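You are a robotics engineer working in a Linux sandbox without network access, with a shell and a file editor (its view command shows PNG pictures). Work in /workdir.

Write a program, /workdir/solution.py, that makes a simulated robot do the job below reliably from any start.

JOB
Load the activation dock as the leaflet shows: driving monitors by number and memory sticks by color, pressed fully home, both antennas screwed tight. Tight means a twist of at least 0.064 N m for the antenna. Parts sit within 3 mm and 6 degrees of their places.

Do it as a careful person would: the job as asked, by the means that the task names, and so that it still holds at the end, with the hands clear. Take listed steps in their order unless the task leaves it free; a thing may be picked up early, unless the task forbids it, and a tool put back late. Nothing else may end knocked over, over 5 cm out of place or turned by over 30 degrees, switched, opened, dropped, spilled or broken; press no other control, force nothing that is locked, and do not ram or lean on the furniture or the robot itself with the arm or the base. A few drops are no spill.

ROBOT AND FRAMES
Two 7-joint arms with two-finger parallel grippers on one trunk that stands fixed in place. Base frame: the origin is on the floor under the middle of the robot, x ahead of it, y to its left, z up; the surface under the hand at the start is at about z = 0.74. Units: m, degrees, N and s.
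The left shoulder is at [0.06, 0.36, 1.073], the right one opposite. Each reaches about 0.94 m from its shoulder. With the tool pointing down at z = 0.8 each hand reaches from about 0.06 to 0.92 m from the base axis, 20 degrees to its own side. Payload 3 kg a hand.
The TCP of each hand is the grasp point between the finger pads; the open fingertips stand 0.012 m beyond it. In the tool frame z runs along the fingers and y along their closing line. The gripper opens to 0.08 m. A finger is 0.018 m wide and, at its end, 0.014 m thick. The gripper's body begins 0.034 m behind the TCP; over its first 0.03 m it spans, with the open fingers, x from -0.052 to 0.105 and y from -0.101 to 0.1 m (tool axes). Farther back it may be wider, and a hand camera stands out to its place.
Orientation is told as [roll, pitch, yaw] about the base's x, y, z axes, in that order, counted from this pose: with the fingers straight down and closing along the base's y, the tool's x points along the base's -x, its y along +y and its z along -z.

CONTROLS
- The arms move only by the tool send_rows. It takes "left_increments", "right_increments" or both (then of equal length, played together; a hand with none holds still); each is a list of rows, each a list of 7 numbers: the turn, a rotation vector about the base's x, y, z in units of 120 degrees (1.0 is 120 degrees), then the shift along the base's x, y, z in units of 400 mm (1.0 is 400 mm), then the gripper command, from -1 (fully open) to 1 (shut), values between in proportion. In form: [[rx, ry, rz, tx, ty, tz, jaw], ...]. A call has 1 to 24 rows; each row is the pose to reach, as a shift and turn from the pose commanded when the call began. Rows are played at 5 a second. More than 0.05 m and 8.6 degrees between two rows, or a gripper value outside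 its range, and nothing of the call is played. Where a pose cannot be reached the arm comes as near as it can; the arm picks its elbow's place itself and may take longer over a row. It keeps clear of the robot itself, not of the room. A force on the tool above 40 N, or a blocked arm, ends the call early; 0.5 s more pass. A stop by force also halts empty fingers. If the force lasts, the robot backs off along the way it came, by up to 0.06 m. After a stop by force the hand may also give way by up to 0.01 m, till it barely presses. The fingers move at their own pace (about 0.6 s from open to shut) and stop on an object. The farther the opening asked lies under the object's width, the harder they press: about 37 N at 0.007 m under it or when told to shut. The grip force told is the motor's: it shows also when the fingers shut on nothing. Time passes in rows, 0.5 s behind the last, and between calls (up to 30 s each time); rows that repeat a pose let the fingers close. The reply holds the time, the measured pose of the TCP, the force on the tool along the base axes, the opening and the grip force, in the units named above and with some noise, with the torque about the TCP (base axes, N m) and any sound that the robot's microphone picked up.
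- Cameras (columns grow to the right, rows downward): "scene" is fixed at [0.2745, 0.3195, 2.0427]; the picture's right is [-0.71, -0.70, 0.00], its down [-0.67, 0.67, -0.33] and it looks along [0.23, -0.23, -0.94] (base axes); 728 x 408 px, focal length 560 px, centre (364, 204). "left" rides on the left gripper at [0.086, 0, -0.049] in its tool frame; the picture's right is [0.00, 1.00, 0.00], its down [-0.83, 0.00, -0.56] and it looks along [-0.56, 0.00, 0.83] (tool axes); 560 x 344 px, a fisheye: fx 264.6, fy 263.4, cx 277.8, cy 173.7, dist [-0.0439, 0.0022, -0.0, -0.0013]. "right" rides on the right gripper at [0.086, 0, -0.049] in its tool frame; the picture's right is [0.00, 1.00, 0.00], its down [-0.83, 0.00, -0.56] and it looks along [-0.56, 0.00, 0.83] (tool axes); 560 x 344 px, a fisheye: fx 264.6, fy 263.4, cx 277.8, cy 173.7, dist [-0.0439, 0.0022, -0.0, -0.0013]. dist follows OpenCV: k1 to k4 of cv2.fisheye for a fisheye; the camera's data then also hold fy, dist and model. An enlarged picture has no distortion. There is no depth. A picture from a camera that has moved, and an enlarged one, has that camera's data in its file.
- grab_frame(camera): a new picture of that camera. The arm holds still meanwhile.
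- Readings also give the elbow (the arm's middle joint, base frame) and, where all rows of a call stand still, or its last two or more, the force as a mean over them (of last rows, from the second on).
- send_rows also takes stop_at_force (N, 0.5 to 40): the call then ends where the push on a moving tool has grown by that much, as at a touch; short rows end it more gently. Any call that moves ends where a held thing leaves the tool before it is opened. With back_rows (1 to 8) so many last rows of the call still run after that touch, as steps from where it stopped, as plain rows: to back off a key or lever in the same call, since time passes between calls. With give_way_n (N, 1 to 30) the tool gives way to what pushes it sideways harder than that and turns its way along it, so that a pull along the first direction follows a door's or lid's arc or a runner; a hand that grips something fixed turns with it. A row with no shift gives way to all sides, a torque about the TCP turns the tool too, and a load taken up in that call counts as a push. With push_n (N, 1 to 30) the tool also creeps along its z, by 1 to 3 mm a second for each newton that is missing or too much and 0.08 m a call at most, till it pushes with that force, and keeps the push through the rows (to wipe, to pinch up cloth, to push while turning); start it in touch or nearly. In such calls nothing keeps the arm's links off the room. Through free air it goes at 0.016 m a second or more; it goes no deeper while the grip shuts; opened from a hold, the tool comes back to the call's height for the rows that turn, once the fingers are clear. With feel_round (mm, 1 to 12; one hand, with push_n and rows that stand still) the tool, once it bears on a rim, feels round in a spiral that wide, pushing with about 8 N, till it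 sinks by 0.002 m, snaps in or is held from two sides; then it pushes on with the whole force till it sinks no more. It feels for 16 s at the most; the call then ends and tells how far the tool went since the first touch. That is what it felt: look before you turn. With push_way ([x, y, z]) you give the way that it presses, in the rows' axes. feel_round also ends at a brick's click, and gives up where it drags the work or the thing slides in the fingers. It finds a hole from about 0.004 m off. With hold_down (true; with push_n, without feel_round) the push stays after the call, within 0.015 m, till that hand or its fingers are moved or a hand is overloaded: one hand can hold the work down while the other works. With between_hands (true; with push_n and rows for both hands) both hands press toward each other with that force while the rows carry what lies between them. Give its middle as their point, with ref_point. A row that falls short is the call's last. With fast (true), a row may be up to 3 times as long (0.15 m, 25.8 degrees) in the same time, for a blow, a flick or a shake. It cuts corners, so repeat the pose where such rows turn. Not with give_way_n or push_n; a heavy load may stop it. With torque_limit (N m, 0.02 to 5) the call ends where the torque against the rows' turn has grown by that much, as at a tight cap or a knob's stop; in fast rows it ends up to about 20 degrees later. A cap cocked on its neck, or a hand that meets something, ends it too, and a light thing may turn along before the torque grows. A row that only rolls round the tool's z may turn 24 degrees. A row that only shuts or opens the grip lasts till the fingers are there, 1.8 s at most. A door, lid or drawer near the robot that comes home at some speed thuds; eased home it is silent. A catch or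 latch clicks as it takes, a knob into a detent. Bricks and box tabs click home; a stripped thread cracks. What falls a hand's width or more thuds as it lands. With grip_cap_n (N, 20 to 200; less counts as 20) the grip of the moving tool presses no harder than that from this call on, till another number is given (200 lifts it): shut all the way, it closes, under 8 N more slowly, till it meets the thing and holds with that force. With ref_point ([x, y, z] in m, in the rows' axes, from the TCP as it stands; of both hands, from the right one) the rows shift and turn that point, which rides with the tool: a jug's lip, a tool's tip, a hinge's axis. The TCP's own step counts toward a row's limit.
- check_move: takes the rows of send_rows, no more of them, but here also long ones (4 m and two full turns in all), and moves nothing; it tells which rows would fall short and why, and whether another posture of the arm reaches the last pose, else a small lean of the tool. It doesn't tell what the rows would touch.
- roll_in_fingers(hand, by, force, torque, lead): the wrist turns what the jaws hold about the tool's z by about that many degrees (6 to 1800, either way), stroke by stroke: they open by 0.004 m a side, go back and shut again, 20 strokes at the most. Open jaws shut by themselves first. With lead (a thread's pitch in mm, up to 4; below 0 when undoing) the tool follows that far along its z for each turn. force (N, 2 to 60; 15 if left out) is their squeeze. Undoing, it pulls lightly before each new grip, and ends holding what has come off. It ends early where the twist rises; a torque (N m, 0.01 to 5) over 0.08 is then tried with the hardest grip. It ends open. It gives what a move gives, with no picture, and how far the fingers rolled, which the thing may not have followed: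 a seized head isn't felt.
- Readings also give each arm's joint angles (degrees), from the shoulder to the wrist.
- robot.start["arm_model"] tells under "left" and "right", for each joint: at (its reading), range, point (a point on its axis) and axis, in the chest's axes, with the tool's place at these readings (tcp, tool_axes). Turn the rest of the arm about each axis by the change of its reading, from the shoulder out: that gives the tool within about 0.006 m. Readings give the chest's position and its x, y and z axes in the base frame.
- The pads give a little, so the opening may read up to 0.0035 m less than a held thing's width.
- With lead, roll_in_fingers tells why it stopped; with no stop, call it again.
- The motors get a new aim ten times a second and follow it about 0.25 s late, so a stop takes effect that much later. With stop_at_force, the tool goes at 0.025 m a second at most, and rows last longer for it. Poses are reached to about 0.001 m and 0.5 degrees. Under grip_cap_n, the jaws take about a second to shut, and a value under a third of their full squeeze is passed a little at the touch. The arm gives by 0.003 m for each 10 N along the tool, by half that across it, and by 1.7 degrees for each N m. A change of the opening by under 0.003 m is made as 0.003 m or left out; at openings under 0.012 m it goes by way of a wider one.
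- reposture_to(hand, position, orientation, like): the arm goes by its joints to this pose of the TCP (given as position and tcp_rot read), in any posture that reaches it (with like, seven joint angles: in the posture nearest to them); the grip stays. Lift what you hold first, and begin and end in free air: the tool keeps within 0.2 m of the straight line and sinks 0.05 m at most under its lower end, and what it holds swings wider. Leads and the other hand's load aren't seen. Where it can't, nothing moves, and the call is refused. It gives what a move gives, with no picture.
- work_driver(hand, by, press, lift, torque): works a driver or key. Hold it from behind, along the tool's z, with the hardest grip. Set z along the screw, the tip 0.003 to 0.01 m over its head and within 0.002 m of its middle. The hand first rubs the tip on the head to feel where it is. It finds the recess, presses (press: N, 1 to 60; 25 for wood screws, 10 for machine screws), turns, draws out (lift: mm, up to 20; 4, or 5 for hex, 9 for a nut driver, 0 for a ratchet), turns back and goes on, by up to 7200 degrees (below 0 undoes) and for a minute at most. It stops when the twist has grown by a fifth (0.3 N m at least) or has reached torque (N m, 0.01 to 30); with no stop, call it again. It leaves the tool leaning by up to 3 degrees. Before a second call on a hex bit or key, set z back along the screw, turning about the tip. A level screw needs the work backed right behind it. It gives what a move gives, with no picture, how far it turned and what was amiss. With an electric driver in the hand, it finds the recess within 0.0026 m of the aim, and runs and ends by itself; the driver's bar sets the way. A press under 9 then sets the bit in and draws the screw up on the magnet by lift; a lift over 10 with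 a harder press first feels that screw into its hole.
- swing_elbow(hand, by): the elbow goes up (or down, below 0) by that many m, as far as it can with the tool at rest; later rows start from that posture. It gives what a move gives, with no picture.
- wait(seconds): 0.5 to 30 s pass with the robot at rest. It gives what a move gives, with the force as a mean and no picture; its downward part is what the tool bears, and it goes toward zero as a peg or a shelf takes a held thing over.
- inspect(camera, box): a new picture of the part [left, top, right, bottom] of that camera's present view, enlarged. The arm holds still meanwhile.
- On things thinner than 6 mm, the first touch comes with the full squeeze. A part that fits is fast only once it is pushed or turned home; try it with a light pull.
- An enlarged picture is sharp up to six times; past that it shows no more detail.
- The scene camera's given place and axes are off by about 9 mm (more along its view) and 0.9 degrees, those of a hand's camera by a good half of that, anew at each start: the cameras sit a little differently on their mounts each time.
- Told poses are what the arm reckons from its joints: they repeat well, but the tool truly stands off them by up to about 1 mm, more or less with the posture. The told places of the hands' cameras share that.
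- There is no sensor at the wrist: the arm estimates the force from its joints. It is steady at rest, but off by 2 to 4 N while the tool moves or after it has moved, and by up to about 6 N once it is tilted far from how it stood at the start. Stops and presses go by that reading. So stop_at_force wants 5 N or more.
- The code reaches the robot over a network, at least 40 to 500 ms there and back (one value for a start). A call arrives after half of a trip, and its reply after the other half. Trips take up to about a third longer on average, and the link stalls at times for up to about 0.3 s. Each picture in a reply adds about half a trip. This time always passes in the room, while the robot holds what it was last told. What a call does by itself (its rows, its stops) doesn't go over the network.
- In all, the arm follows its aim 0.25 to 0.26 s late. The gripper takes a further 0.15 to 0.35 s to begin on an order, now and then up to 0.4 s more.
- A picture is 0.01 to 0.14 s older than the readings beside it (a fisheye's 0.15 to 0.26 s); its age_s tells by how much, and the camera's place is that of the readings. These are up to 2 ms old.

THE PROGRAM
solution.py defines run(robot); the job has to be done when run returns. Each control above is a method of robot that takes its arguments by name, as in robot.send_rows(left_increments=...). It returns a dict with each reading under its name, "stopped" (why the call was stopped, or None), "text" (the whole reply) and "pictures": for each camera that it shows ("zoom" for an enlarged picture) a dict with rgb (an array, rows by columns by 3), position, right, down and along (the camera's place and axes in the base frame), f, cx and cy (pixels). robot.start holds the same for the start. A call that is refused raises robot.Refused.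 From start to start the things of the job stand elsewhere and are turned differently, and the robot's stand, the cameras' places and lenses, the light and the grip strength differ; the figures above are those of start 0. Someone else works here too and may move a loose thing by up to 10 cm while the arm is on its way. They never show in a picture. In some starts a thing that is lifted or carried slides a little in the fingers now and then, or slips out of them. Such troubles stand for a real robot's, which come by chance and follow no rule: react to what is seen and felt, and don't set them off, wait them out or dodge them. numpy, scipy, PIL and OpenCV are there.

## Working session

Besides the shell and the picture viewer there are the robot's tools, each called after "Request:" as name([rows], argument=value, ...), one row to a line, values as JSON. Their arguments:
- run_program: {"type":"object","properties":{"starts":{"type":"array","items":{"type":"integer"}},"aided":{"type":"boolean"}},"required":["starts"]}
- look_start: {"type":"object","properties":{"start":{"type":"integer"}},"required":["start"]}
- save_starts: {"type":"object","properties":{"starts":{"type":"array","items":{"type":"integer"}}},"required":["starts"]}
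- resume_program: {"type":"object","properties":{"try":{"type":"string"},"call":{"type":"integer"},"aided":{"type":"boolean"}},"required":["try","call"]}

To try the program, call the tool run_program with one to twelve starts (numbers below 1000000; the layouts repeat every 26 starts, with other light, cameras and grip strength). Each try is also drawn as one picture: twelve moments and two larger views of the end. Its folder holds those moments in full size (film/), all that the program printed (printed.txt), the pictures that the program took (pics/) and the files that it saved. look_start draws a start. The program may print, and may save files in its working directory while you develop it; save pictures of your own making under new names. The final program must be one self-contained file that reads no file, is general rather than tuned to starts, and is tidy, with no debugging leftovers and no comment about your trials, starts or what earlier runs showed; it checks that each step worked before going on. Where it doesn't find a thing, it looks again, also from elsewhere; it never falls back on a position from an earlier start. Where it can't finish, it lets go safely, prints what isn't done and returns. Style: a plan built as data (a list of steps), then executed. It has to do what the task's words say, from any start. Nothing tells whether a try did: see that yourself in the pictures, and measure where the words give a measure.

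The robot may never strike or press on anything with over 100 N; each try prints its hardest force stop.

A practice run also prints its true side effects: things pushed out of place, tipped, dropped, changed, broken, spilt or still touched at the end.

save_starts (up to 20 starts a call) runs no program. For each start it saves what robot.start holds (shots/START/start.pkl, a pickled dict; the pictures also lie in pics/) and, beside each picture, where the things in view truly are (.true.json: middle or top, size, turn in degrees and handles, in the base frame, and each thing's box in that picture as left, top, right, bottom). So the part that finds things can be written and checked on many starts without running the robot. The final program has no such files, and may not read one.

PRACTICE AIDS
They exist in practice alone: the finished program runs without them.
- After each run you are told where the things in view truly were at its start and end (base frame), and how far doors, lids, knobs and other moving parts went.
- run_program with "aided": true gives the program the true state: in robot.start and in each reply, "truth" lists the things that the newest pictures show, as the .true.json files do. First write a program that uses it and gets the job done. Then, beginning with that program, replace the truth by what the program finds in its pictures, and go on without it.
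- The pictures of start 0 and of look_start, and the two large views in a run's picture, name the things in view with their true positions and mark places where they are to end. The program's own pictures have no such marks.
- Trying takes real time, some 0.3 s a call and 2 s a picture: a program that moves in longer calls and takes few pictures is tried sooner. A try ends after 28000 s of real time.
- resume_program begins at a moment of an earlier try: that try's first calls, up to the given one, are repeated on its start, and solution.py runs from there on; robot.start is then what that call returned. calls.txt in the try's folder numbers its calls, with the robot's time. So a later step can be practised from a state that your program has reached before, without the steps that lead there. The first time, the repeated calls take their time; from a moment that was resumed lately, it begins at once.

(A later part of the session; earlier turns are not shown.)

```bash
cd /workdir; cat src/g_job.py
```

```text
# ---------------------------------------------------------------- handling

TWIST = 0.09                 # N m, well above what counts as tight
LEAD = 0.7 * MM              # of the antennas' thread
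STROKE_STEP = 8              # degrees between the poses of a stroke
PATIENCE = 4800              # s, after which nothing new is begun
MOST_ATTEMPTS = 12           # looks and handlings of one part in one step
MOST_SEARCHES = 3            # surveys in a row for a lost part


def misfit(part):
    """How far a part is from its place: sideways, upwards, and turned (degrees)."""
    offset = part.centre - part.home[:3, 3]
    homes = [part.home] if part.number else spun(part.home, 180)
    angle = (angle_between(part.pose[:3, 2], Z) if part.round
             else min(gap(part.pose, home)[1] for home in homes))
    return np.linalg.norm(offset[:2]), offset[2], angle


def is_started(part):
    """Whether the part stands upright in its socket or on its stud, however deep."""
    aside, above, angle = misfit(part)
    return aside < 3 * MM and above < 9.5 * MM and angle < (6 if part.round else 3.5)


def is_home(part):
    aside, above, angle = misfit(part)
    return aside < 2.8 * MM and above < 2.2 * MM and angle < 5


class Fitter:
    """Brings parts to their places."""

    def __init__(self, bench):
        self.bench = bench
        self.held = None      # the part and its transfer
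        self.tried = []       # the picks made so far
        self.searches = 0     # surveys since a part was last taken

    def choose(self, part):
        """The best transfer, but rather not one that has been tried before."""
        bench = self.bench

        def cost(transfer):
            gaps = (gap(transfer.pick, pick) for pick in self.tried)
            repeats = sum(distance < 6 * MM and angle < 12 for distance, angle in gaps)
            return transfer.cost + 1.5 * repeats

        options = routes(part, bench.arms, bench.relief(part), bench.dock)
        if not options:
            raise Lost(f"there is no way to take the {part.name}")
        transfer = min(options, key=cost)
        self.tried.append(transfer.pick)
        return transfer

    def take(self, part, transfer):
        bench, arm = self.bench, transfer.arm
        hand = carried(transfer.pick[None], np.vstack([HAND_POINTS, finger_points(arm.opening)]))
        lift = max(0.03, 14 * MM - bench.relief().headroom(hand, 11)[0]) * Z
        bench.travel(arm, shifted(transfer.pick, lift))
        if arm.opening < OPEN:
            arm.set_opening(min(OPEN, transfer.opening + 0.02))
        seen, agreement = fit([arm.zoom(cube(part.centre, 0.036))], silhouette(part.shape), part.pose,
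                              springs([FREE, FREE, 30, FIXED, FIXED, FIXED if part.round else 3]),
                              (4, 2.5, 1.5, 1), bench.bodies(part))
        if agreement < 0.35 or gap(seen, part.pose)[0] > 4 * MM:
            raise Trouble(f"the {part.name} has moved")
        pick, part.pose = seen @ inverse(part.pose) @ transfer.pick, seen
        arm.opening = transfer.opening
        arm.follow([shifted(pick, lift)] * 4)
        arm.settle(shifted(pick, lift))
        if arm.lower(pick) > 3 * MM:
            raise Lost(f"the hand met something on its way down to the {part.name}")
        arm.set_opening(0)
        if not (arm.holding and -4 * MM < arm.width - transfer.width < 2 * MM):
            raise Trouble(f"the {part.name} was missed")
        self.held = part, transfer
        part.pressed, part.tight, part.eyes = False, False, ()
        arm.move(shifted(arm.tool, 0.018 * Z), pace=0.3)

    def look_at_grip(self, part, transfer):
        """Measures how the part sits between the fingers; it may have slid down on the way."""
        arm = transfer.arm
        view = arm.zoom(cube((arm.tool @ transfer.grip)[:3, 3], 0.036))
        if not arm.holding:
            raise Lost(f"the {part.name} has left the hand")
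        downs = (-Z, view.tool[:3, :3] @ -transfer.pick[2, :3])
        part.pose = slid_pose(view, part, view.tool @ transfer.grip, downs, self.bench.bodies(part))
        transfer.grip = inverse(view.tool) @ part.pose

    def look_at_dock(self, arm, part):
        """The dock's pose as this hand sees it from where it stands."""
        bench = self.bench
        view = arm.zoom(cube(part.home[:3, 3] - part.slot[2] * MM * Z, (0.10, 0.10, 0)))
        dock, agreement = fit([view], DOCK_EDGES, bench.dock, springs([1, 1, 3, 1e4, 1e4, 30]),
                              (2.5, 1.5, 1), bench.bodies()[1:])
        return dock if agreement > 0.4 and gap(dock, bench.dock)[0] < 4 * MM else bench.dock

    def bring(self, part, transfer, depth):
        """Holds the part just over its place, lined up by eye; returns the tool's pose at the place."""
        bench, arm = self.bench, transfer.arm
        bench.travel(arm, shifted(transfer.place, (depth + 28 * MM) * Z), (part, transfer.grip), slack=50)
        self.look_at_grip(part, transfer)
        place = self.look_at_dock(arm, part) @ inverse(bench.dock) @ transfer.place
        arm.move(shifted(place, (depth + 8 * MM) * Z), pace=0.3)
        arm.settle(shifted(place, (depth + 8 * MM) * Z))
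        return place

    def let_go(self, arm, part):
        """Opens no wider than there is room for, and rises."""
        _, openings = self.bench.relief(part).crowding(shifted(arm.tool, 2 * MM * Z)[None],
                                                       np.array([arm.width + 1.5 * MM]))
        arm.set_opening(min(OPEN, openings[0]))
        self.held = None
        arm.move(shifted(arm.tool, 0.03 * Z), pace=0.4)

    def set_down(self, part, transfer):
        """Lowers the part until it touches the table, however far it may have slid in the fingers."""
        arm = transfer.arm
        self.bench.travel(arm, shifted(transfer.place, 0.03 * Z), (part, transfer.grip), slack=50)
        arm.lower(shifted(transfer.place, -1.5 * MM * Z))
        part.pose = transfer.goal
        self.let_go(arm, part)

    def feel_in(self, part, transfer, place):
        """Feels round for the opening, then takes out the lean that this leaves, about the part's tip."""
        arm = transfer.arm
        arm.press(10, arm.force, feel_round=4)
        tip = apply(transfer.grip, part.corners[:, 2].min() * Z)
        arm.follow([shifted(place, apply(arm.tool, tip) - apply(place, tip))] * 2)

    def plug_in(self, part, transfer):
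        """Lowers the part into its socket or on to its stud, and pushes it down."""
        arm = transfer.arm
        depth, entered = (10 * MM, 6 * MM) if part.round else (PLUG_DEPTH, PLUG_DEPTH - 2.5 * MM)
        arm.snapped = False
        for _ in range(3):
            place = self.bring(part, transfer, depth)
            rest = arm.force
            if arm.lower(place) > entered:
                self.feel_in(part, transfer, place)
            if arm.snapped or arm.tool[2, 3] - place[2, 3] <= entered:
                break
            arm.ease(rest)
        else:
            raise Trouble(f"the {part.name} does not go in")
        if part.round:
            arm.press(6, rest)
        else:
            arm.push_home(rest)
        arm.ease(rest)
        part.pose, part.tight = part.home, arm.snapped and not part.round
        self.let_go(arm, part)

    def recover(self):
        """After trouble: a held part is set down where there is room, and the hand is clear."""
        bench, arm = self.bench, self.bench.active
        for attempt in range(3):
            try:
                if self.held and arm.holding and attempt < 2:
                    part, transfer = self.held
                    self.set_down(part, put_aside(part, transfer, bench.relief(part), bench.dock, attempt))
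                elif arm:
                    if self.held and arm.holding:
                        arm.lower(shifted(arm.tool, (TABLE - arm.tool[2, 3]) * Z))
                    self.held = None
                    arm.set_opening(min(OPEN, max(arm.opening, arm.width + 8 * MM)))
                    arm.follow(arm.line(arm.tool, raised(arm.tool, CLEAR_HEIGHT), pace=0.5))
                return
            except Trouble as trouble:
                print(trouble)

    def touch(self, arm, tool):
        """Sets the tips of the shut fingers down at a pose; returns the force from before the touch."""
        arm.set_opening(0)
        self.bench.travel(arm, shifted(tool, 0.02 * Z))
        arm.settle(shifted(tool, 0.02 * Z))
        rest, arm.snapped = arm.force, False
        if arm.lower(shifted(tool, -3 * MM * Z)) > 7 * MM:
            raise Lost(f"the {arm.side} hand met something on its way down")
        return rest

    def drag(self, part, transfer):
        """Draws a part along under the fingertips."""
        arm = transfer.arm
        rest = self.touch(arm, transfer.pick)
        start = arm.tool
        arm.follow(arm.line(start, shifted(start, transfer.goal[:3, 3] - part.centre), pace=0.12),
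                   push_n=9, push_way=[0, 0, -1])
        arm.ease(rest)
        arm.move(shifted(arm.tool, 0.03 * Z), pace=0.4)
        part.pose, part.eyes = transfer.goal, ()

    def press_home(self, part):
        """Presses on a part that is plugged but not known to be down."""
        bench, part.pressed = self.bench, True
        _, arm, tool = best_touch(touches(part), [-misfit(part)[1] * Z], bench.arms, bench.relief(part))
        if arm is None:
            raise Trouble(f"there is no way to press on the {part.name}")
        rest = self.touch(arm, tool)
        arm.push_home(rest)
        arm.ease(rest)
        arm.move(shifted(arm.tool, 0.03 * Z))
        part.pose, part.tight = part.home, True

    def stroke_poses(self, part):
        """An arm and its longest clockwise sweep of poses round an antenna, upright if it can be."""
        relief, options = self.bench.relief(part), []
        yaws = np.arange(0, 360, STROKE_STEP)
        for arm, pitch in itertools.product(self.bench.arms, range(-40, 41, 8)):
            tools = np.array([tool_pose(part.centre + 7 * MM * Z, yaw, pitch) for yaw in yaws])
            strain = arm.strain(tools)
            able = (strain < 0.75) & (relief.crowding(tools, np.full(len(tools), 0.013))[0] < 1.5)
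            sweeps = [[]]
            for index in np.argsort(-arm.posture(tools)[3]):
                if sweeps[-1] and not (able[index] and (sweeps[-1][-1] - index) % len(yaws) == 1):
                    sweeps.append([])
                if able[index]:
                    sweeps[-1].append(index)
            sweep = tools[max(sweeps, key=len)]
            if len(sweep) > 3:
                worth = (min(len(sweep), MOST_ROWS) - abs(pitch) / 4 + 5 * (pitch == 0)
                         - 3 * strain[able].max())
                options.append((worth, arm, sweep))
        if not options:
            raise Trouble(f"there is no room to turn the {part.name}")
        _, arm, sweep = max(options, key=lambda option: option[0])
        return arm, list(sweep[max(0, len(sweep) - MOST_ROWS - 1) // 2:][:MOST_ROWS + 1])

    def stroke(self, arm, sweep, **options):
        """Grips an antenna at full force, turns it through the sweep and lets go."""
        arm.move(sweep[0])
        arm.settle(sweep[0])
        arm.set_opening(0)
        if not (arm.holding and arm.width < 16 * MM):
            raise Trouble("the antenna was missed")
        rest = arm.force
        arm.follow(sweep[1:], **options)
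        if options:
            arm.ease(rest)
        arm.set_opening(0.026)

    def roll(self, arm, degrees):
        """Rolls an antenna in the fingers; returns whether the twist rose to TWIST twice in a row."""
        risen = False
        while degrees > 30:
            reply = arm.call("roll_in_fingers", hand=arm.side, by=min(degrees, 1800), force=25,
                             torque=TWIST, lead=LEAD / MM)
            arm.opening, rolled = arm.width, reply["fingers rolled"]
            before, risen = risen, "twist" in (reply["stopped"] or "")
            if before and risen and rolled < 30:
                return True
            degrees -= max(rolled, 30)
        return False

    def screw_on(self, part):
        """Turns an antenna down its thread and well beyond, unless its twist is felt to rise first.

        A leaning hand cannot feel the twist. But the full grip slips only far above what counts as
        tight, so an antenna that was down already is tight once it has had those further turns.
        """
        arm, sweep = self.stroke_poses(part)
        degrees = 360 * (max(0, misfit(part)[1]) / LEAD + 2.5)
        lift = (part.corners[:, 2].max() + 0.02) * Z
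        self.bench.travel(arm, shifted(sweep[0], lift), slack=12)
        arm.set_opening(0.026)
        arm.settle(shifted(sweep[0], lift))
        if arm.lower(sweep[0]) > 3 * MM:
            raise Trouble(f"the hand met something on its way down to the {part.name}")
        self.stroke(arm, sweep, push_n=5, push_way=[0, 0, -1])
        felt = False
        if tilt(sweep[0]) < 1:
            arm.move(sweep[len(sweep) // 2])
            felt = self.roll(arm, degrees)
        else:
            for _ in range(int(degrees / STROKE_STEP / (len(sweep) - 1))):
                self.stroke(arm, sweep)
        arm.move(shifted(arm.tool, lift), pace=0.4)
        part.tight, part.pose = felt or is_home(part), part.home

    def transport(self, part, transfer):
        if transfer.width == 0:
            self.drag(part, transfer)
            return
        self.take(part, transfer)
        self.searches = 0
        if gap(transfer.goal, part.home)[0] < MM:
            self.plug_in(part, transfer)
        else:
            self.set_down(part, transfer)

    def advance(self, part):
        """Does the next thing that a part needs, given where it has just been seen."""
        if is_started(part) and part.round:
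            self.screw_on(part)
        elif is_started(part) and not part.pressed:
            self.press_home(part)
        else:
            self.transport(part, self.choose(part))

    def install(self, part):
        """Looks at the part and works on it in turn, until it is seen to be home."""
        bench, lost, self.searches = self.bench, False, 0
        for _ in range(MOST_ATTEMPTS):
            self.searches += lost
            if self.searches > MOST_SEARCHES or bench.readings["time_s"] > PATIENCE:
                return
            bench.done.discard(part)
            try:
                if lost:
                    bench.survey()
                bench.examine(part)
                if misfit(part)[0] < 8 * MM and not is_started(part):
                    bench.examine(part)
                lost = False
                if is_home(part) and part.tight:
                    bench.done.add(part)
                    return
                self.advance(part)
            except Trouble as trouble:
                print(trouble)
                lost = isinstance(trouble, Lost)
                self.recover()


# ---------------------------------------------------------------- the plan

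@dataclass
class Step:
    title: str
    action: Callable
    arguments: tuple = ()


def make_parts():
    """The parts in the leaflet's order."""
    return [*itertools.starmap(monitor, MONITOR_COLOURS.items()), *map(stick, PORTS), *map(antenna, STUDS)]


def make_plan(bench, fitter):
    return [Step("look over the table", bench.take_stock),
            *(Step(f"fit {part.name}", fitter.install, (part,)) for part in bench.parts),
            *(Step(f"check {part.name}", fitter.install, (part,)) for part in bench.parts),
            Step("clear the hands", bench.clear_hands)]


def run(robot):
    bench = Bench(robot, make_parts())
    fitter = Fitter(bench)
    for step in make_plan(bench, fitter):
        try:
            step.action(*step.arguments)
        except Trouble as trouble:
            print(f"Could not {step.title}: {trouble}")
            fitter.recover()
            break
    missing = [part.name for part in bench.parts if part not in bench.done]
    print("Not done: " + ", ".join(missing) if missing else "The dock is loaded.")
```

```bash
cd /workdir; cat src/c_vision2.py
```

```text
# ---------------------------------------------------------------- finding things

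def blend(views, points, colour, bodies):
    """How well an (m, n, 3) array of points matches the colour, averaged over the views."""
    total, count = 0.0, 0.2 * len(views)
    for view in views:
        seen = telling(view, points, colour, bodies)
        total, count = total + seen * likeness(view.colours(points), colour), count + seen
    return np.float32(1.2 * total / count)


def spot_leaflet(views, dock):
    """The leaflet's pose, by the bright edge along its foot."""
    grid = plane_grid(dock @ pose((0, 0.21, -DOCK_HEIGHT)), 0.45, 0.13, 3 * MM)
    image = blend(views, grid, "white", [(dock, DOCK_SHAPE)])
    edge = ramp(cv2.filter2D(image, -1, np.float32([[1], [0], [0], [0], [-1]])), 0.03, 0.15)
    score, leaflet = match_pattern(edge, grid, drawn([(rectangle(0, 0, 210, 5), 1.0)], 0, 521),
                                   (0.235, 0.018), range(-24, 25))
    if score < 0.5:
        return None
    sheet = plane_grid(leaflet @ pose((0, 0.035, 0.048), turn(X, 54)), 0.33, 0.045, 3 * MM)
    rise = np.gradient(np.median(blend(views, sheet, "white", [(dock, DOCK_SHAPE)]), axis=0))
    return leaflet @ pose((np.argmax(rise[:-140] - rise[140:]) - 40) * 3 * MM * X)


def spot_holder(views, dock, sign):
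    """The pose of the wooden holder to the left (sign 1) or right of the dock."""
    grid = plane_grid(dock @ pose((-0.26 * sign, 0, HOLDER_HEIGHT - DOCK_HEIGHT)), 0.25, 0.30, 4 * MM)
    solid = [(dock, DOCK_SHAPE)]
    score, holder = match_pattern(blend(views, grid, "wood", solid), grid,
                                  drawn([(rectangle(0, 0, 53, 90), 1.0)], 0), (0.07, 0.107),
                                  range(-90, 90, 3))
    if score < 0.5:
        return None
    return fit(views, silhouette(HOLDER_SHAPE, 4 * MM), shifted(holder, -HOLDER_HEIGHT / 2 * Z),
               ON_A_LEVEL, (8, 5, 3), solid)[0]


def inside(points, bodies, margin=0.0):
    """Which points lie in one of the bodies, or within the margin of it."""
    mask = np.zeros(points.shape[:-1], bool)
    for frame, pieces in bodies:
        local = apply(inverse(frame), points)
        for piece in pieces:
            near = np.linalg.norm(local - piece.middle, axis=-1) < piece.size + 2 * margin
            mask[near] |= piece.distance(local[near]) < margin
    return mask


def likely_places(views, dock, piece, bodies, count):
    """Where over the table all views show a lump that could be the piece, likeliest first."""
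    grid = np.array([plane_grid(dock @ pose((0.04, 0, level * MM - DOCK_HEIGHT)), 0.39, 0.26, 5 * MM)
                     for level in (6, 16, 28, 40, 52, 64)])
    thinnest = np.ptp(piece.extremes, axis=0)[:2].min()
    too_wide = np.ones((6, 6) if thinnest < 15 * MM and piece.colour == "black" else (13, 13))
    share = np.array([cv2.morphologyEx(blend(views, level, piece.colour, bodies), cv2.MORPH_TOPHAT, too_wide)
                      for level in grid])
    share *= ~inside(grid, bodies, 3 * MM)
    for _ in range(count):
        best = np.unravel_index(share.argmax(), share.shape)
        if share[best] < 0.15:
            return
        yield grid[best]
        share[np.linalg.norm((grid - grid[best])[..., :2], axis=-1) < 0.035] = 0


def centre_of(views, rough, colour, bodies):
    """The middle of the coloured lump next to a rough place."""
    steps = np.arange(-10, 11) * 3 * MM
    points = rough + np.stack(np.meshgrid(steps, steps, steps), axis=-1).reshape(21, -1, 3)
    share = blend(views, points, colour, bodies)
    share *= (points[..., 2] > TABLE) & ~inside(points, bodies)
    weights = np.maximum(share - 0.7 * share.max(), 0) + 1e-9
    return np.average(points.reshape(-1, 3), axis=0, weights=weights.ravel())


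class Patch:
    """The piece of a view round a point, for scoring filled silhouettes."""

    HALF, SPACING = 30, 1.6 * MM

    def __init__(self, view, centre, pieces, bodies):
        self.camera = pose(view.eye, facing(centre - view.eye))
        self.focal = np.linalg.norm(centre - view.eye) / self.SPACING
        self.pieces = pieces
        half = self.HALF * self.SPACING
        grid = plane_grid(pose(centre, self.camera[:3, :3]), half, half, self.SPACING)[::-1]
        nearer = grid + 0.02 * unit(view.eye - grid)
        gains = [np.zeros(grid.shape[:2])] * (len(pieces) + 1)
        for index, piece in enumerate(pieces):
            if piece.colour:
                match = np.float32(likeness(view.colours(grid), piece.colour))
                if piece.colour != "black":
                    match = cv2.morphologyEx(match, cv2.MORPH_CLOSE, np.ones((5, 5)))
                gains[index + 1] = telling(view, nearer, piece.colour, bodies) * (match - 0.4)
        self.gains = np.array(gains)
        self.worth = np.mean(self.gains[1, 15:-15, 15:-15] != 0) ** 3 / self.focal

    def scores(self, frames, floor):
        """For each pose, how far the pixels of its silhouette above the floor bear it out."""
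        pixels = []
        for piece in self.pieces:
            corners = np.einsum("nij,kj->nki", frames[:, :3, :3], piece.extremes) + frames[:, None, :3, 3]
            corners[..., 2] = np.maximum(corners[..., 2], floor)
            local = apply(inverse(self.camera), corners)
            pixels.append(np.int32(16 * (local[..., :2] / local[..., 2:] * self.focal + self.HALF)))
        eye_heights = ((self.camera[:3, 3] - frames[:, :3, 3]) * frames[:, :3, 2]).sum(axis=1)
        spans = np.array([(p.extremes[:, 2].min(), p.extremes[:, 2].max()) for p in self.pieces])
        result = np.zeros(len(frames))
        for number, height in enumerate(eye_heights):
            labels = np.zeros(self.gains.shape[1:], np.uint8)
            for index in np.argsort(-np.abs(spans - height).sum(axis=1)):
                cv2.fillConvexPoly(labels, cv2.convexHull(pixels[index][number]), int(index) + 1, shift=4)
            result[number] = np.take_along_axis(self.gains, labels[None], 0).sum()
        return result


def attitudes(round_part):
    """Rotations that cover every way a part may lie; its half turn is left open."""
    for lean in (0, 30, 60, 90, 120, 150, 180):
        for azimuth in range(0, 360 if 0 < lean < 180 else 180, 20):
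            for spin in range(0, 180 if 0 < lean < 180 and not round_part else 1, 30):
                yield turn(Z, azimuth) @ turn(X, lean) @ turn(Z, spin)


def squared(frame, round_part, within):
    """The frame with its steepest axis set plumb (a round part's axis: plumb or level), if near."""
    axis = frame[:3, 2] if round_part else frame[:3, np.abs(frame[2, :3]).argmax()]
    aim = unit(axis * (1, 1, 0)) if round_part and abs(axis[2]) < 0.7 else Z * np.sign(axis[2])
    off = angle_between(axis, aim)
    return turned(frame, np.cross(axis, aim), off) if off < within else frame


def refine(views, start, part, bodies):
    """A part's pose fitted to close views, resting squarely if the edges allow; and the agreement."""
    reaches = (5, 4, 3, 2, 1.2, 0.8)
    free, agreement = fit(views, silhouette(part.shape), start, ANY_WAY, reaches, bodies)
    square = fit(views, silhouette(part.shape), squared(free, part.round, 20), PLUMB, reaches, bodies)
    slight = gap(square[0], free)[1] < 12
    return square if square[1] > agreement - (0.2 if slight else 0.06) else (free, agreement)


def search(views, rough, part, landmark, bodies):
    """The pose of a part whose landmark is near a rough place, and the share of edges that agree."""
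    shape, round_part = part.shape, part.round
    centre = centre_of(views, rough, landmark.colour, bodies)
    column = np.array([(*centre[:2], z) for z in np.arange(TABLE, centre[2], MM)] + [(*centre[:2], TABLE)])
    floor = max([TABLE, *column[inside(column, bodies), 2]])
    patches = sorted((Patch(view, centre, shape, bodies) for view in views), key=lambda p: -p.worth)[:5]

    def scores(frames):
        return sum(patch.scores(np.array(frames), floor) for patch in patches)

    frames = [pose(centre - rotation @ landmark.middle, rotation) for rotation in attitudes(round_part)]
    ranked = [frames[index] for index in np.argsort(-scores(frames))]
    seeds = [next(frame for frame in ranked if frame[2, 2] > 0.99)]
    for frame in ranked:
        if len(seeds) < 5 and all(angle_between(frame[:3, 2], seed[:3, 2]) > 45 for seed in seeds):
            seeds.append(frame)
    found = []
    for frame in seeds:
        for size in (4, 4, 4, 2, 2):
            steps = np.diag([MM] * 3 + [0.04] * 3) * size
            tries = [frame] + [nudged(frame, step) for step in (*steps, *-steps)]
            frame = tries[scores(tries).argmax()]
        for start, stiffness in ((frame, ANY_WAY), (squared(frame, round_part, 25), PLUMB)):
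            fitted, agreement = fit(views, silhouette(shape), start, stiffness, (4, 3, 2, 1.5), bodies)
            found.append((scores([fitted])[0], agreement, fitted))
    best = max(1, *(area for area, _, _ in found))
    _, agreement, frame = max(found, key=lambda entry: entry[0] / best + entry[1])
    return frame, agreement


# The centre lines of the printed digits, in mm on a monitor's top face.
DIGITS = {
    1: [(-4, 4.2), (0.3, 6.8), (0.3, -6.5), (-4, -6.5), (4.3, -6.5)],
    2: [(-4, 3.6), (-2.8, 6), (-0.2, 6.8), (2.6, 5.8), (3.5, 3.2), (2, 0.5), (-2.5, -3.3),
        (-4, -6.4), (4, -6.4)],
    3: [(-4, 4.2), (-2.5, 6.3), (0, 6.8), (2.6, 5.8), (3.3, 3.4), (2, 0.9), (-0.8, 0.2),
        (2.4, -0.5), (3.8, -3.2), (2.7, -5.9), (0, -6.7), (-2.8, -6), (-4.2, -3.8)],
    4: [(4.8, -3.4), (-4.6, -3.4), (1.6, 6.6), (2.4, 6.6), (2.4, -6.6)],
    5: [(3.8, 6.6), (-3.2, 6.6), (-3.7, 0.3), (-1.5, 1.6), (0.7, 1.8), (3.2, 0.4), (3.9, -2.5),
        (2.8, -5.6), (0, -6.7), (-2.6, -6), (-4, -4)],
    6: [(3.4, 4.8), (2.2, 6.4), (0, 6.8), (-2.6, 5.3), (-3.8, 1), (-3.6, -3.2), (-2.3, -5.9),
        (0.2, -6.7), (2.8, -5.6), (3.8, -2.6), (2.9, 0.4), (0.5, 1.4), (-1.8, 0.7), (-3.6, -1.5)],
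}


def read_number(views, frame):
    """The number on an upright monitor (None if unclear), and its pose with the number upright."""
    readings = []
    for view, half_turn in itertools.product(views, (0, 180)):
        candidate = frame @ pose(rotation=turn(Z, half_turn))
        rgb = view.colours(plane_grid(candidate @ pose(0.02 * Z), 0.0105, 0.0115, 0.25 * MM))
        ink = np.float32(np.linalg.norm(rgb - np.median(rgb, axis=(0, 1)), axis=-1))
        for number, line in DIGITS.items():
            template = np.zeros((73, 61), np.float32)
            cv2.polylines(template, [np.int32(np.round(np.array(line) * (4, -4) + (30, 36)))], False, 1, 10)
            score = cv2.matchTemplate(ink, cv2.GaussianBlur(template, (0, 0), 1), cv2.TM_CCOEFF_NORMED)
            readings.append((score.max(), number, candidate))
    score, number, candidate = max(readings, key=lambda reading: reading[0])
    return (number if score > 0.72 else None), candidate


def plug_clarity(view, frame, part, bodies):
    """How clearly the outline of a stick's metal plug shows, whatever lies behind it."""
    body, plug = part.shape
    eye = apply(inverse(frame), view.eye)
    points, normals = plug.outline(eye, 0.8 * MM)
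    clear = np.isinf(body.crossing(eye, points, 1.5 * MM))
    points, normals = apply(frame, points[clear]), normals[clear] @ frame[:3, :3].T
    seen = view.shows(points) & ~hidden(view.eye, points, [*own_hand(view), *bodies])
    if seen.sum() < 10:
        return 0.0
    strip = points[seen, None] + np.arange(-5, 6)[None, :, None] * 0.4 * MM * normals[seen, None]
    profile = np.log(view.colours(strip) + 0.05)
    return np.percentile(np.linalg.norm(profile[:, 3:] - profile[:, :-3], axis=2).max(axis=1), 30)


def plug_end(views, frame, part, bodies):
    """A stick's pose with its plug at the right end; the coloured body alone does not tell."""
    flipped = turned(frame, frame[:3, 0], 180, apply(frame, part.shape[0].middle))
    low, high = sorted((frame, flipped), key=lambda candidate: -candidate[2, 2])
    if low[2, 2] > 0.9:
        return low
    clarity = [sum(plug_clarity(view, end, part, bodies) for view in views) for end in (low, high)]
    return high if clarity[1] > clarity[0] else low


def is_still_there(views, part, bodies):
    """Whether wide views bear out the pose that a part was last known to have."""
    if part.pose is None:
        return False
    frame, agreement = fit(views, silhouette(part.shape[:1]), part.pose, ON_A_LEVEL, (3, 2, 1.5), bodies)
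    return agreement > 0.33 and gap(frame, part.pose)[0] < 3 * MM


def is_buried(frame, part, bodies):
    """Whether a pose would put the middle of the part inside another thing."""
    return inside(apply(frame, [part.shape[0].middle]), bodies, -MM)[0]


def slid_pose(view, part, expected, ways, bodies):
    """The pose of a held part, which may have slid from the expected one along one of the ways."""
    model = silhouette(part.shape)

    def support(way, distance):
        _, normals, offsets, weights = measure_edges(view, model, shifted(expected, distance * way),
                                                     2.5 * MM, bodies)
        say = np.abs(normals @ way) + 0.02
        agree = weights * ramp(np.abs(offsets), 2 * MM, 0.5 * MM)
        return say @ agree / (say.sum() + 1) + 0.2 * (distance == 0)

    slides = itertools.product(ways, np.arange(0, 36, 1.5) * MM)
    way, distance = max(slides, key=lambda slide: support(*slide))
    return fit([view], model, shifted(expected, distance * way), springs([1, 1, 1, FIXED, FIXED, FIXED]),
               (2.5, 1.5, 1, 0.7), bodies)[0]
```

```bash
cd /workdir; cat trace.py; cat t49.py; cat sh.sh; ls runs | tail -15
```

```text
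import time, re, pickle, traceback, builtins
np.set_printoptions(suppress=True, linewidth=200, precision=1)
LOGF = open("trace.txt", "w"); STATE = {}; TCPF = open("tcp.txt", "w")
def log(*a):
    r = STATE.get("rd", {})
    builtins.print(f"[{r.get('time_s',0):.0f} c{STATE.get('n',0)}]", *a, file=LOGF, flush=True)
def print(*a):
    log("PRINT", *a); builtins.print(*a)
def true_of(rd, frame, part):
    name = "driving monitor" if part.number else "antenna" if part.round else "memory stick"
    T = [t for t in rd.get("truth") or [] if t["name"] == name]
    if not T: return ""
    t = min(T, key=lambda t: np.linalg.norm(frame[:3, 3] - t["centre"]))
    return f"err={(frame[:3,3]-t['centre'])/MM} tilt={angle_between(frame[:3,2],Z):.1f}/{t['tilt']}"
def brief(a):
    return f"p={a.tool[:3,3]*1000} ang={tool_angles(a.tool)} F={a.reading('ft_force')} Mz={a.reading('moment')[2]:.3f} w={a.width*1000:.1f}"
_call = Arm.call
def call(self, control, **k):
    STATE["rd"] = self.readings; STATE["n"] = STATE.get("n", 0) + 1
    try: r = _call(self, control, **k)
    except Refusal as e: log("      REFUSED", str(e)[:200]); raise
    opts = {a: b for a, b in k.items() if "increments" not in a and a != "push_way"}
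    if control == "send_rows" and (opts or r["stopped"] or "heard" in r["text"] or abs(self.force[2]) > 12):
        log("     ", self.side[0], opts, brief(self), (r["stopped"] or "")[:70], re.findall(r"heard[^\n]*", r["text"]) or "")
    if control == "inspect": STATE["lens"] = r["pictures"]["zoom"]
    if control in ("inspect", "grab_frame"): builtins.print(STATE["n"] + 1, self.side, *self.reading("position"), self.width, file=TCPF, flush=True)
    if control == "roll_in_fingers": log("      roll", k["by"], r.get("fingers rolled"), r.get("strokes"), r["stopped"], re.findall(r"heard[^\n]*", r["text"]) or "", brief(self))
    if control == "reposture_to": log("      hop", self.side[0], r["stopped"] or "", brief(self), "dq", (self.reading("joint angles") - k["like"]).round())
    if "out of reach" in r["text"]: log("      SHORT", self.side[0], brief(self), self.reading("joint angles"))
    return r
Arm.call = call
def wrap(cls, name, after):
    f = getattr(cls, name)
    def g(self, *a, **k):
        t0 = time.process_time(); r = f(self, *a, **k); log(name, after(self, r, *a, **k), "cpu%.0f" % (time.process_time() - t0)); return r
    setattr(cls, name, g)
def dump(b):
    pickle.dump(dict(dock=b.dock, fixtures={k: f for k, (f, s) in b.fixtures.items()}, surveys=b.surveys, tight=[p.tight for p in b.parts], poses=[p.pose for p in b.parts], done=[p in b.done for p in b.parts], active=b.active and b.active.side,
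        arms=[dict(white=a.white, mount=a.mount, shift=a.shift, opening=a.opening, lens=a.lens) for a in b.arms]), open(f"state_{STATE['n']}.pkl", "wb"))
wrap(Bench, "calibrate", lambda b, r: f"{b.dock[:3,3]*1000} {heading(b.dock[:3,0]):.1f} shift {b.arms[1].shift*1000}")
wrap(Bench, "survey", lambda b, r, *a: f"fix{len(b.fixtures)} " + " ".join(f"{p.name[-9:]}:" + ("None" if p.pose is None else f"{(p.centre*1000).round().astype(int).tolist()}l{angle_between(p.pose[:3,2],Z):.0f}") for p in b.parts if p not in b.done))
wrap(Bench, "examine", lambda b, r, p: f"{p.name} {b.active.side[0]} a={r:.2f} {p.centre*1000} {true_of(b.active.readings,p.pose,p)} misfit={np.array(misfit(p))*(1000,1000,1)}" + (dump(b) or ""))
wrap(Fitter, "choose", lambda f, t, p: f"{t.arm.side[0]} c={t.cost:.1f} w={t.width*1000:.0f}/{t.opening*1000:.0f} pick={tool_angles(t.pick)[:2]} place={tool_angles(t.place)[:2]} goal={t.goal[:3,3]*1000} at={inverse(t.grip)[:3,3]*1000}")
_lg = Fitter.look_at_grip
def lg(self, p, t):
    g0 = t.grip; r = _lg(self, p, t); d = difference(t.grip, g0)
    pickle.dump(dict(lens=STATE["lens"], name=p.name, number=p.number, grip=g0, truth=t.arm.readings.get("truth"), width=t.arm.width, white=t.arm.white, mount=t.arm.mount, shift=t.arm.shift), open(f"grip_{STATE['n']}.pkl", "wb"))
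    log(f"  grip a=1 d={d[:3]*1000} {np.degrees(d[3:])} w={t.arm.width*1000:.1f}", true_of(t.arm.readings, t.arm.tool @ t.grip, p), "nominal", true_of(t.arm.readings, t.arm.tool @ g0, p)); return r
Fitter.look_at_grip = lg
wrap(Fitter, "look_at_dock", lambda f, r, a, p: f"{(apply(r@inverse(f.bench.dock),p.home[:3,3])-p.home[:3,3])*1000}")
wrap(Fitter, "feel_in", lambda f, r, p, t, place: brief(t.arm))
wrap(Arm, "ease", lambda a, r, rest: f"rest={rest} " + brief(a))
wrap(Fitter, "stroke_poses", lambda f, r, p: f"{r[0].side} {len(r[1])} {tool_angles(r[1][0])}")
_run = run
def run(robot):
    try: _run(robot)
    except Exception: log(traceback.format_exc()); raise
    log("END")
import glob,re,numpy as np
rows=[]
for f in sorted(glob.glob('runs/0[23]*_start*/trace.txt')):
    L=open(f).read().split('\n'); dock=None; last=None
    for i,l in enumerate(L):
        m=re.search(r'calibrate \[(.*?)\]',l)
        if m: dock=np.array(m[1].split(),float)
        m=re.search(r'examine (\S+ \S+) . a=\S+ \[(.*?)\]',l)
        if m: last=(m[1],np.array(m[2].split(),float))
        if 'choose' in l: ch=re.search(r'pick=\[(.*?)\] place=\[(.*?)\] goal=\[(.*?)\]',l)
        if 'held thing left' in l and 'p=[' in l and dock is not None and last:
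            p=np.array(re.search(r'p=\[(.*?)\]',l)[1].split(),float)
            nxt=next((re.search(r'examine (\S+ \S+) . a=\S+ \[(.*?)\]',k) for k in L[i:] if 'examine '+last[0] in k),None)
            e=np.array(nxt[2].split(),float) if nxt else np.full(3,np.nan)
            rows.append((p[2]-740,np.linalg.norm((e-p)[:2]),f.split('/')[1],last[0],(p-dock)[:2].round(),np.linalg.norm((p-last[1])[:2]).round(),'hop' if ' hop ' in l else '',ch[1].split()[1],ch[2].split()[1]))
for r in sorted(rows,key=lambda r:r[0]): print('%.0f %.0f'%r[:2],*r[2:])
#!/bin/bash
# sh.sh run [from to] : short trace
sed -e "s/'push_n'/push/; s/{'stop_at_force': 7.0}/low/; s/ Mz=[-0-9.]*//; s/cpu[0-9]*//; s/stopped in row \([0-9]*\) ([a-z]* hand): the force on the tool changed.*/touch/; s/  */ /g" runs/$1/trace.txt | awk -F'[c\\]]' -v a=${2:-0} -v b=${3:-99999} '{n=$2+0} n>=a && n<=b' | cut -c1-${W:-200}
032_start138
032_start9026
032_start9029
033_start139
033_start140
033_start141
033_start142
033_start143
033_start144
033_start145
033_start146
033_start147
033_start148
033_start149
033_start150
```

```bash
cd /workdir; head -c 1500 runs/033_start145/tcp.txt; echo; head -c 2500 runs/033_start145/calls.txt; echo; W=170 ./sh.sh 033_start145 40 75
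```

```text
6 left 0.5201 0.2786 0.9735 0.08
8 left 0.55 0.1495 0.9246 0.08
9 left 0.55 0.1495 0.9246 0.08
10 left 0.55 0.1495 0.9246 0.08
12 left 0.59 0.0783 0.9739 0.08
13 left 0.59 0.0783 0.9739 0.08
15 left 0.6202 0.0596 0.9538 0.08
16 left 0.6202 0.0596 0.9538 0.08
18 left 0.5794 0.2791 0.9738 0.08
20 left 0.5904 0.3092 0.9743 0.08
24 right 0.5129 -0.1953 0.9734 0.08
26 right 0.5431 -0.0657 0.9245 0.08
27 right 0.5431 -0.0657 0.9245 0.08
28 right 0.5431 -0.0657 0.9245 0.08
30 right 0.5836 0.0045 0.9739 0.08
31 right 0.5836 0.0045 0.9739 0.08
33 right 0.6129 0.0239 0.9544 0.08
34 right 0.6129 0.0239 0.9544 0.08
36 right 0.5725 -0.1949 0.9738 0.08
38 right 0.5828 -0.2254 0.9737 0.08
40 right 0.4236 -0.0564 0.8083 0.08
42 right 0.4457 -0.081 0.8146 0.08
45 left 0.4329 -0.0605 0.7878 0.08
58 left 0.4731 0.3037 0.9843 0.08
60 left 0.5024 0.1746 0.9347 0.08
62 left 0.5432 0.1047 0.9842 0.08
64 left 0.5727 0.085 0.9643 0.08
66 left 0.5329 0.3041 0.9845 0.08
68 left 0.5427 0.3343 0.9843 0.08
72 right 0.4727 -0.2151 0.9842 0.08
74 right 0.5035 -0.0853 0.934 0.08
76 right 0.5428 -0.0158 0.9844 0.08
78 right 0.5732 0.005 0.9636 0.08
80 right 0.5331 -0.2157 0.9839 0.08
82 right 0.5428 -0.2456 0.9842 0.08
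84 right 0.5788 -0.1613 0.8033 0.08
86 right 0.5933 -0.1732 0.8047 0.08
91 right 0.5331 -0.1749 1.0143 0.08
93 right 0.5632 -0.0451 0.9634 0.08
95 right 0.6033 0.0242 1.0143 0.08
97 right 0.6328 0.0446 0.9942 0.08
99 right 0.5929 -0.1759 1.0137 0.08
101 right 0.6039 -0.2052 1.0141 0.08
105 left
1 3.0 s send_rows
2 5.4 s send_rows
3 5.6 s grab_frame
4 7.9 s send_rows
5 8.7 s send_rows
6 8.8 s grab_frame
7 10.7 s send_rows
8 10.8 s grab_frame
9 11.0 s inspect
10 11.2 s inspect
11 14.5 s send_rows
12 14.6 s grab_frame
13 14.8 s inspect
14 18.3 s send_rows
15 18.4 s grab_frame
16 18.5 s inspect
17 20.6 s send_rows
18 20.8 s grab_frame
19 24.2 s send_rows
20 24.3 s grab_frame
21 28.5 s send_rows
22 31.0 s send_rows
23 31.9 s send_rows
24 32.0 s grab_frame
25 33.9 s send_rows
26 34.0 s grab_frame
27 34.1 s inspect
28 34.3 s inspect
29 37.6 s send_rows
30 37.7 s grab_frame
31 37.9 s inspect
32 41.4 s send_rows
33 41.7 s grab_frame
34 41.8 s inspect
35 43.9 s send_rows
36 44.0 s grab_frame
37 47.5 s send_rows
38 47.6 s grab_frame
39 80.9 s send_rows
40 81.0 s inspect
41 86.6 s send_rows
42 86.7 s inspect
43 92.7 s send_rows
44 97.3 s send_rows
45 97.4 s inspect
46 98.9 s send_rows
47 99.8 s send_rows
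48 100.6 s send_rows
49 101.5 s send_rows
50 103.4 s send_rows
51 105.1 s send_rows
52 106.5 s send_rows
53 107.8 s send_rows
54 109.1 s send_rows
55 109.9 s send_rows
56 114.5 s send_rows
57 116.1 s send_rows
58 116.2 s grab_frame
59 118.9 s send_rows
60 119.0 s grab_frame
61 123.3 s send_rows
62 123.5 s grab_frame
63 127.7 s send_rows
64 127.8 s grab_frame
65 130.7 s send_rows
66 130.9 s grab_frame
67 135.2 s send_rows
68 135.3 s grab_frame
69 139.2 s send_rows
70 142.4 s send_rows
71 143.3 s send_rows
72 143.4 s grab_frame
73 146.1 s send_rows
74 146.2 s grab_frame
75 150.5 s send_rows
76 150.6 s grab_frame
77 154.9 s send_rows
78 155.0 s grab_frame
79 157.9 s send_rows
80 158.0 s grab_frame
81 162.3 s send_rows
82 162.4 s grab_frame
83 194.3 s send_rows
84 194.4 s inspect
85 199.9 s send_rows
86 200.0 s inspect
87 205.2 s send_rows
88 206.6 s send_rows
89 209.5 s send_rows
90 210.5 s send_rows
91 210.6 s grab_frame
92 213.3 s send_rows
93 213.4 s grab_frame
94 217.5 s send_rows
95 217.6 s grab_frame
96 221.8 s send_rows
97 221.9 s grab_frame
98 224.8 s send_rows
99 225.0 s grab_frame
100 229.5 s send_rows
101 229.6 s grab_frame
102 234.1 s send_rows
103 237.1 s send_rows
104 237.9 s send_rows
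105 238.0 s grab_frame
106 240.7 s send_rows
107 240.8 s grab_frame
108 245.1 s send_rows
109 245.2 s grab_frame
110 249.5 s send_rows
111 249.6 s grab_frame
112 252.5 s send_rows
113 252.6 s grab_frame
114 256.1 s reposture_to
115 257.3 s send_rows
116 257.4 s grab_frame
117 291.4 s send_rows
118 291.6 s inspect
119 296.1 s send_rows
120 296.2 s inspect
121 303.1 s
[87 c41] examine monitor 1 r a=0.75 [436.7 -78.1 751.5] err=[-0.3 -0.1 -0.5] tilt=90.0/90 misfit=[299.4 -30.5 112.7] 
[87 c41] choose l c=4.8 w=46/60 pick=[-76.8 -28. ] place=[-120. 62.] goal=[462.9 24.6 760. ] at=[ 0. 6.2 17.5] 
[103 c49] l low p=[433. -62.1 757.3] ang=[-77.1 -27.9 0.3] F=[-1. -2.1 -3.3] w=60.0 
[108 c52] l {} p=[433. -61.7 886.8] ang=[-77. -27.8 0.3] F=[ 1.9 -0.7 -2.8] w=0.0 stopped in row 4 (left hand): the held thing left the tool; the comman ['heard: thud']
[108 c52] PRINT a part slipped out of the left hand
```

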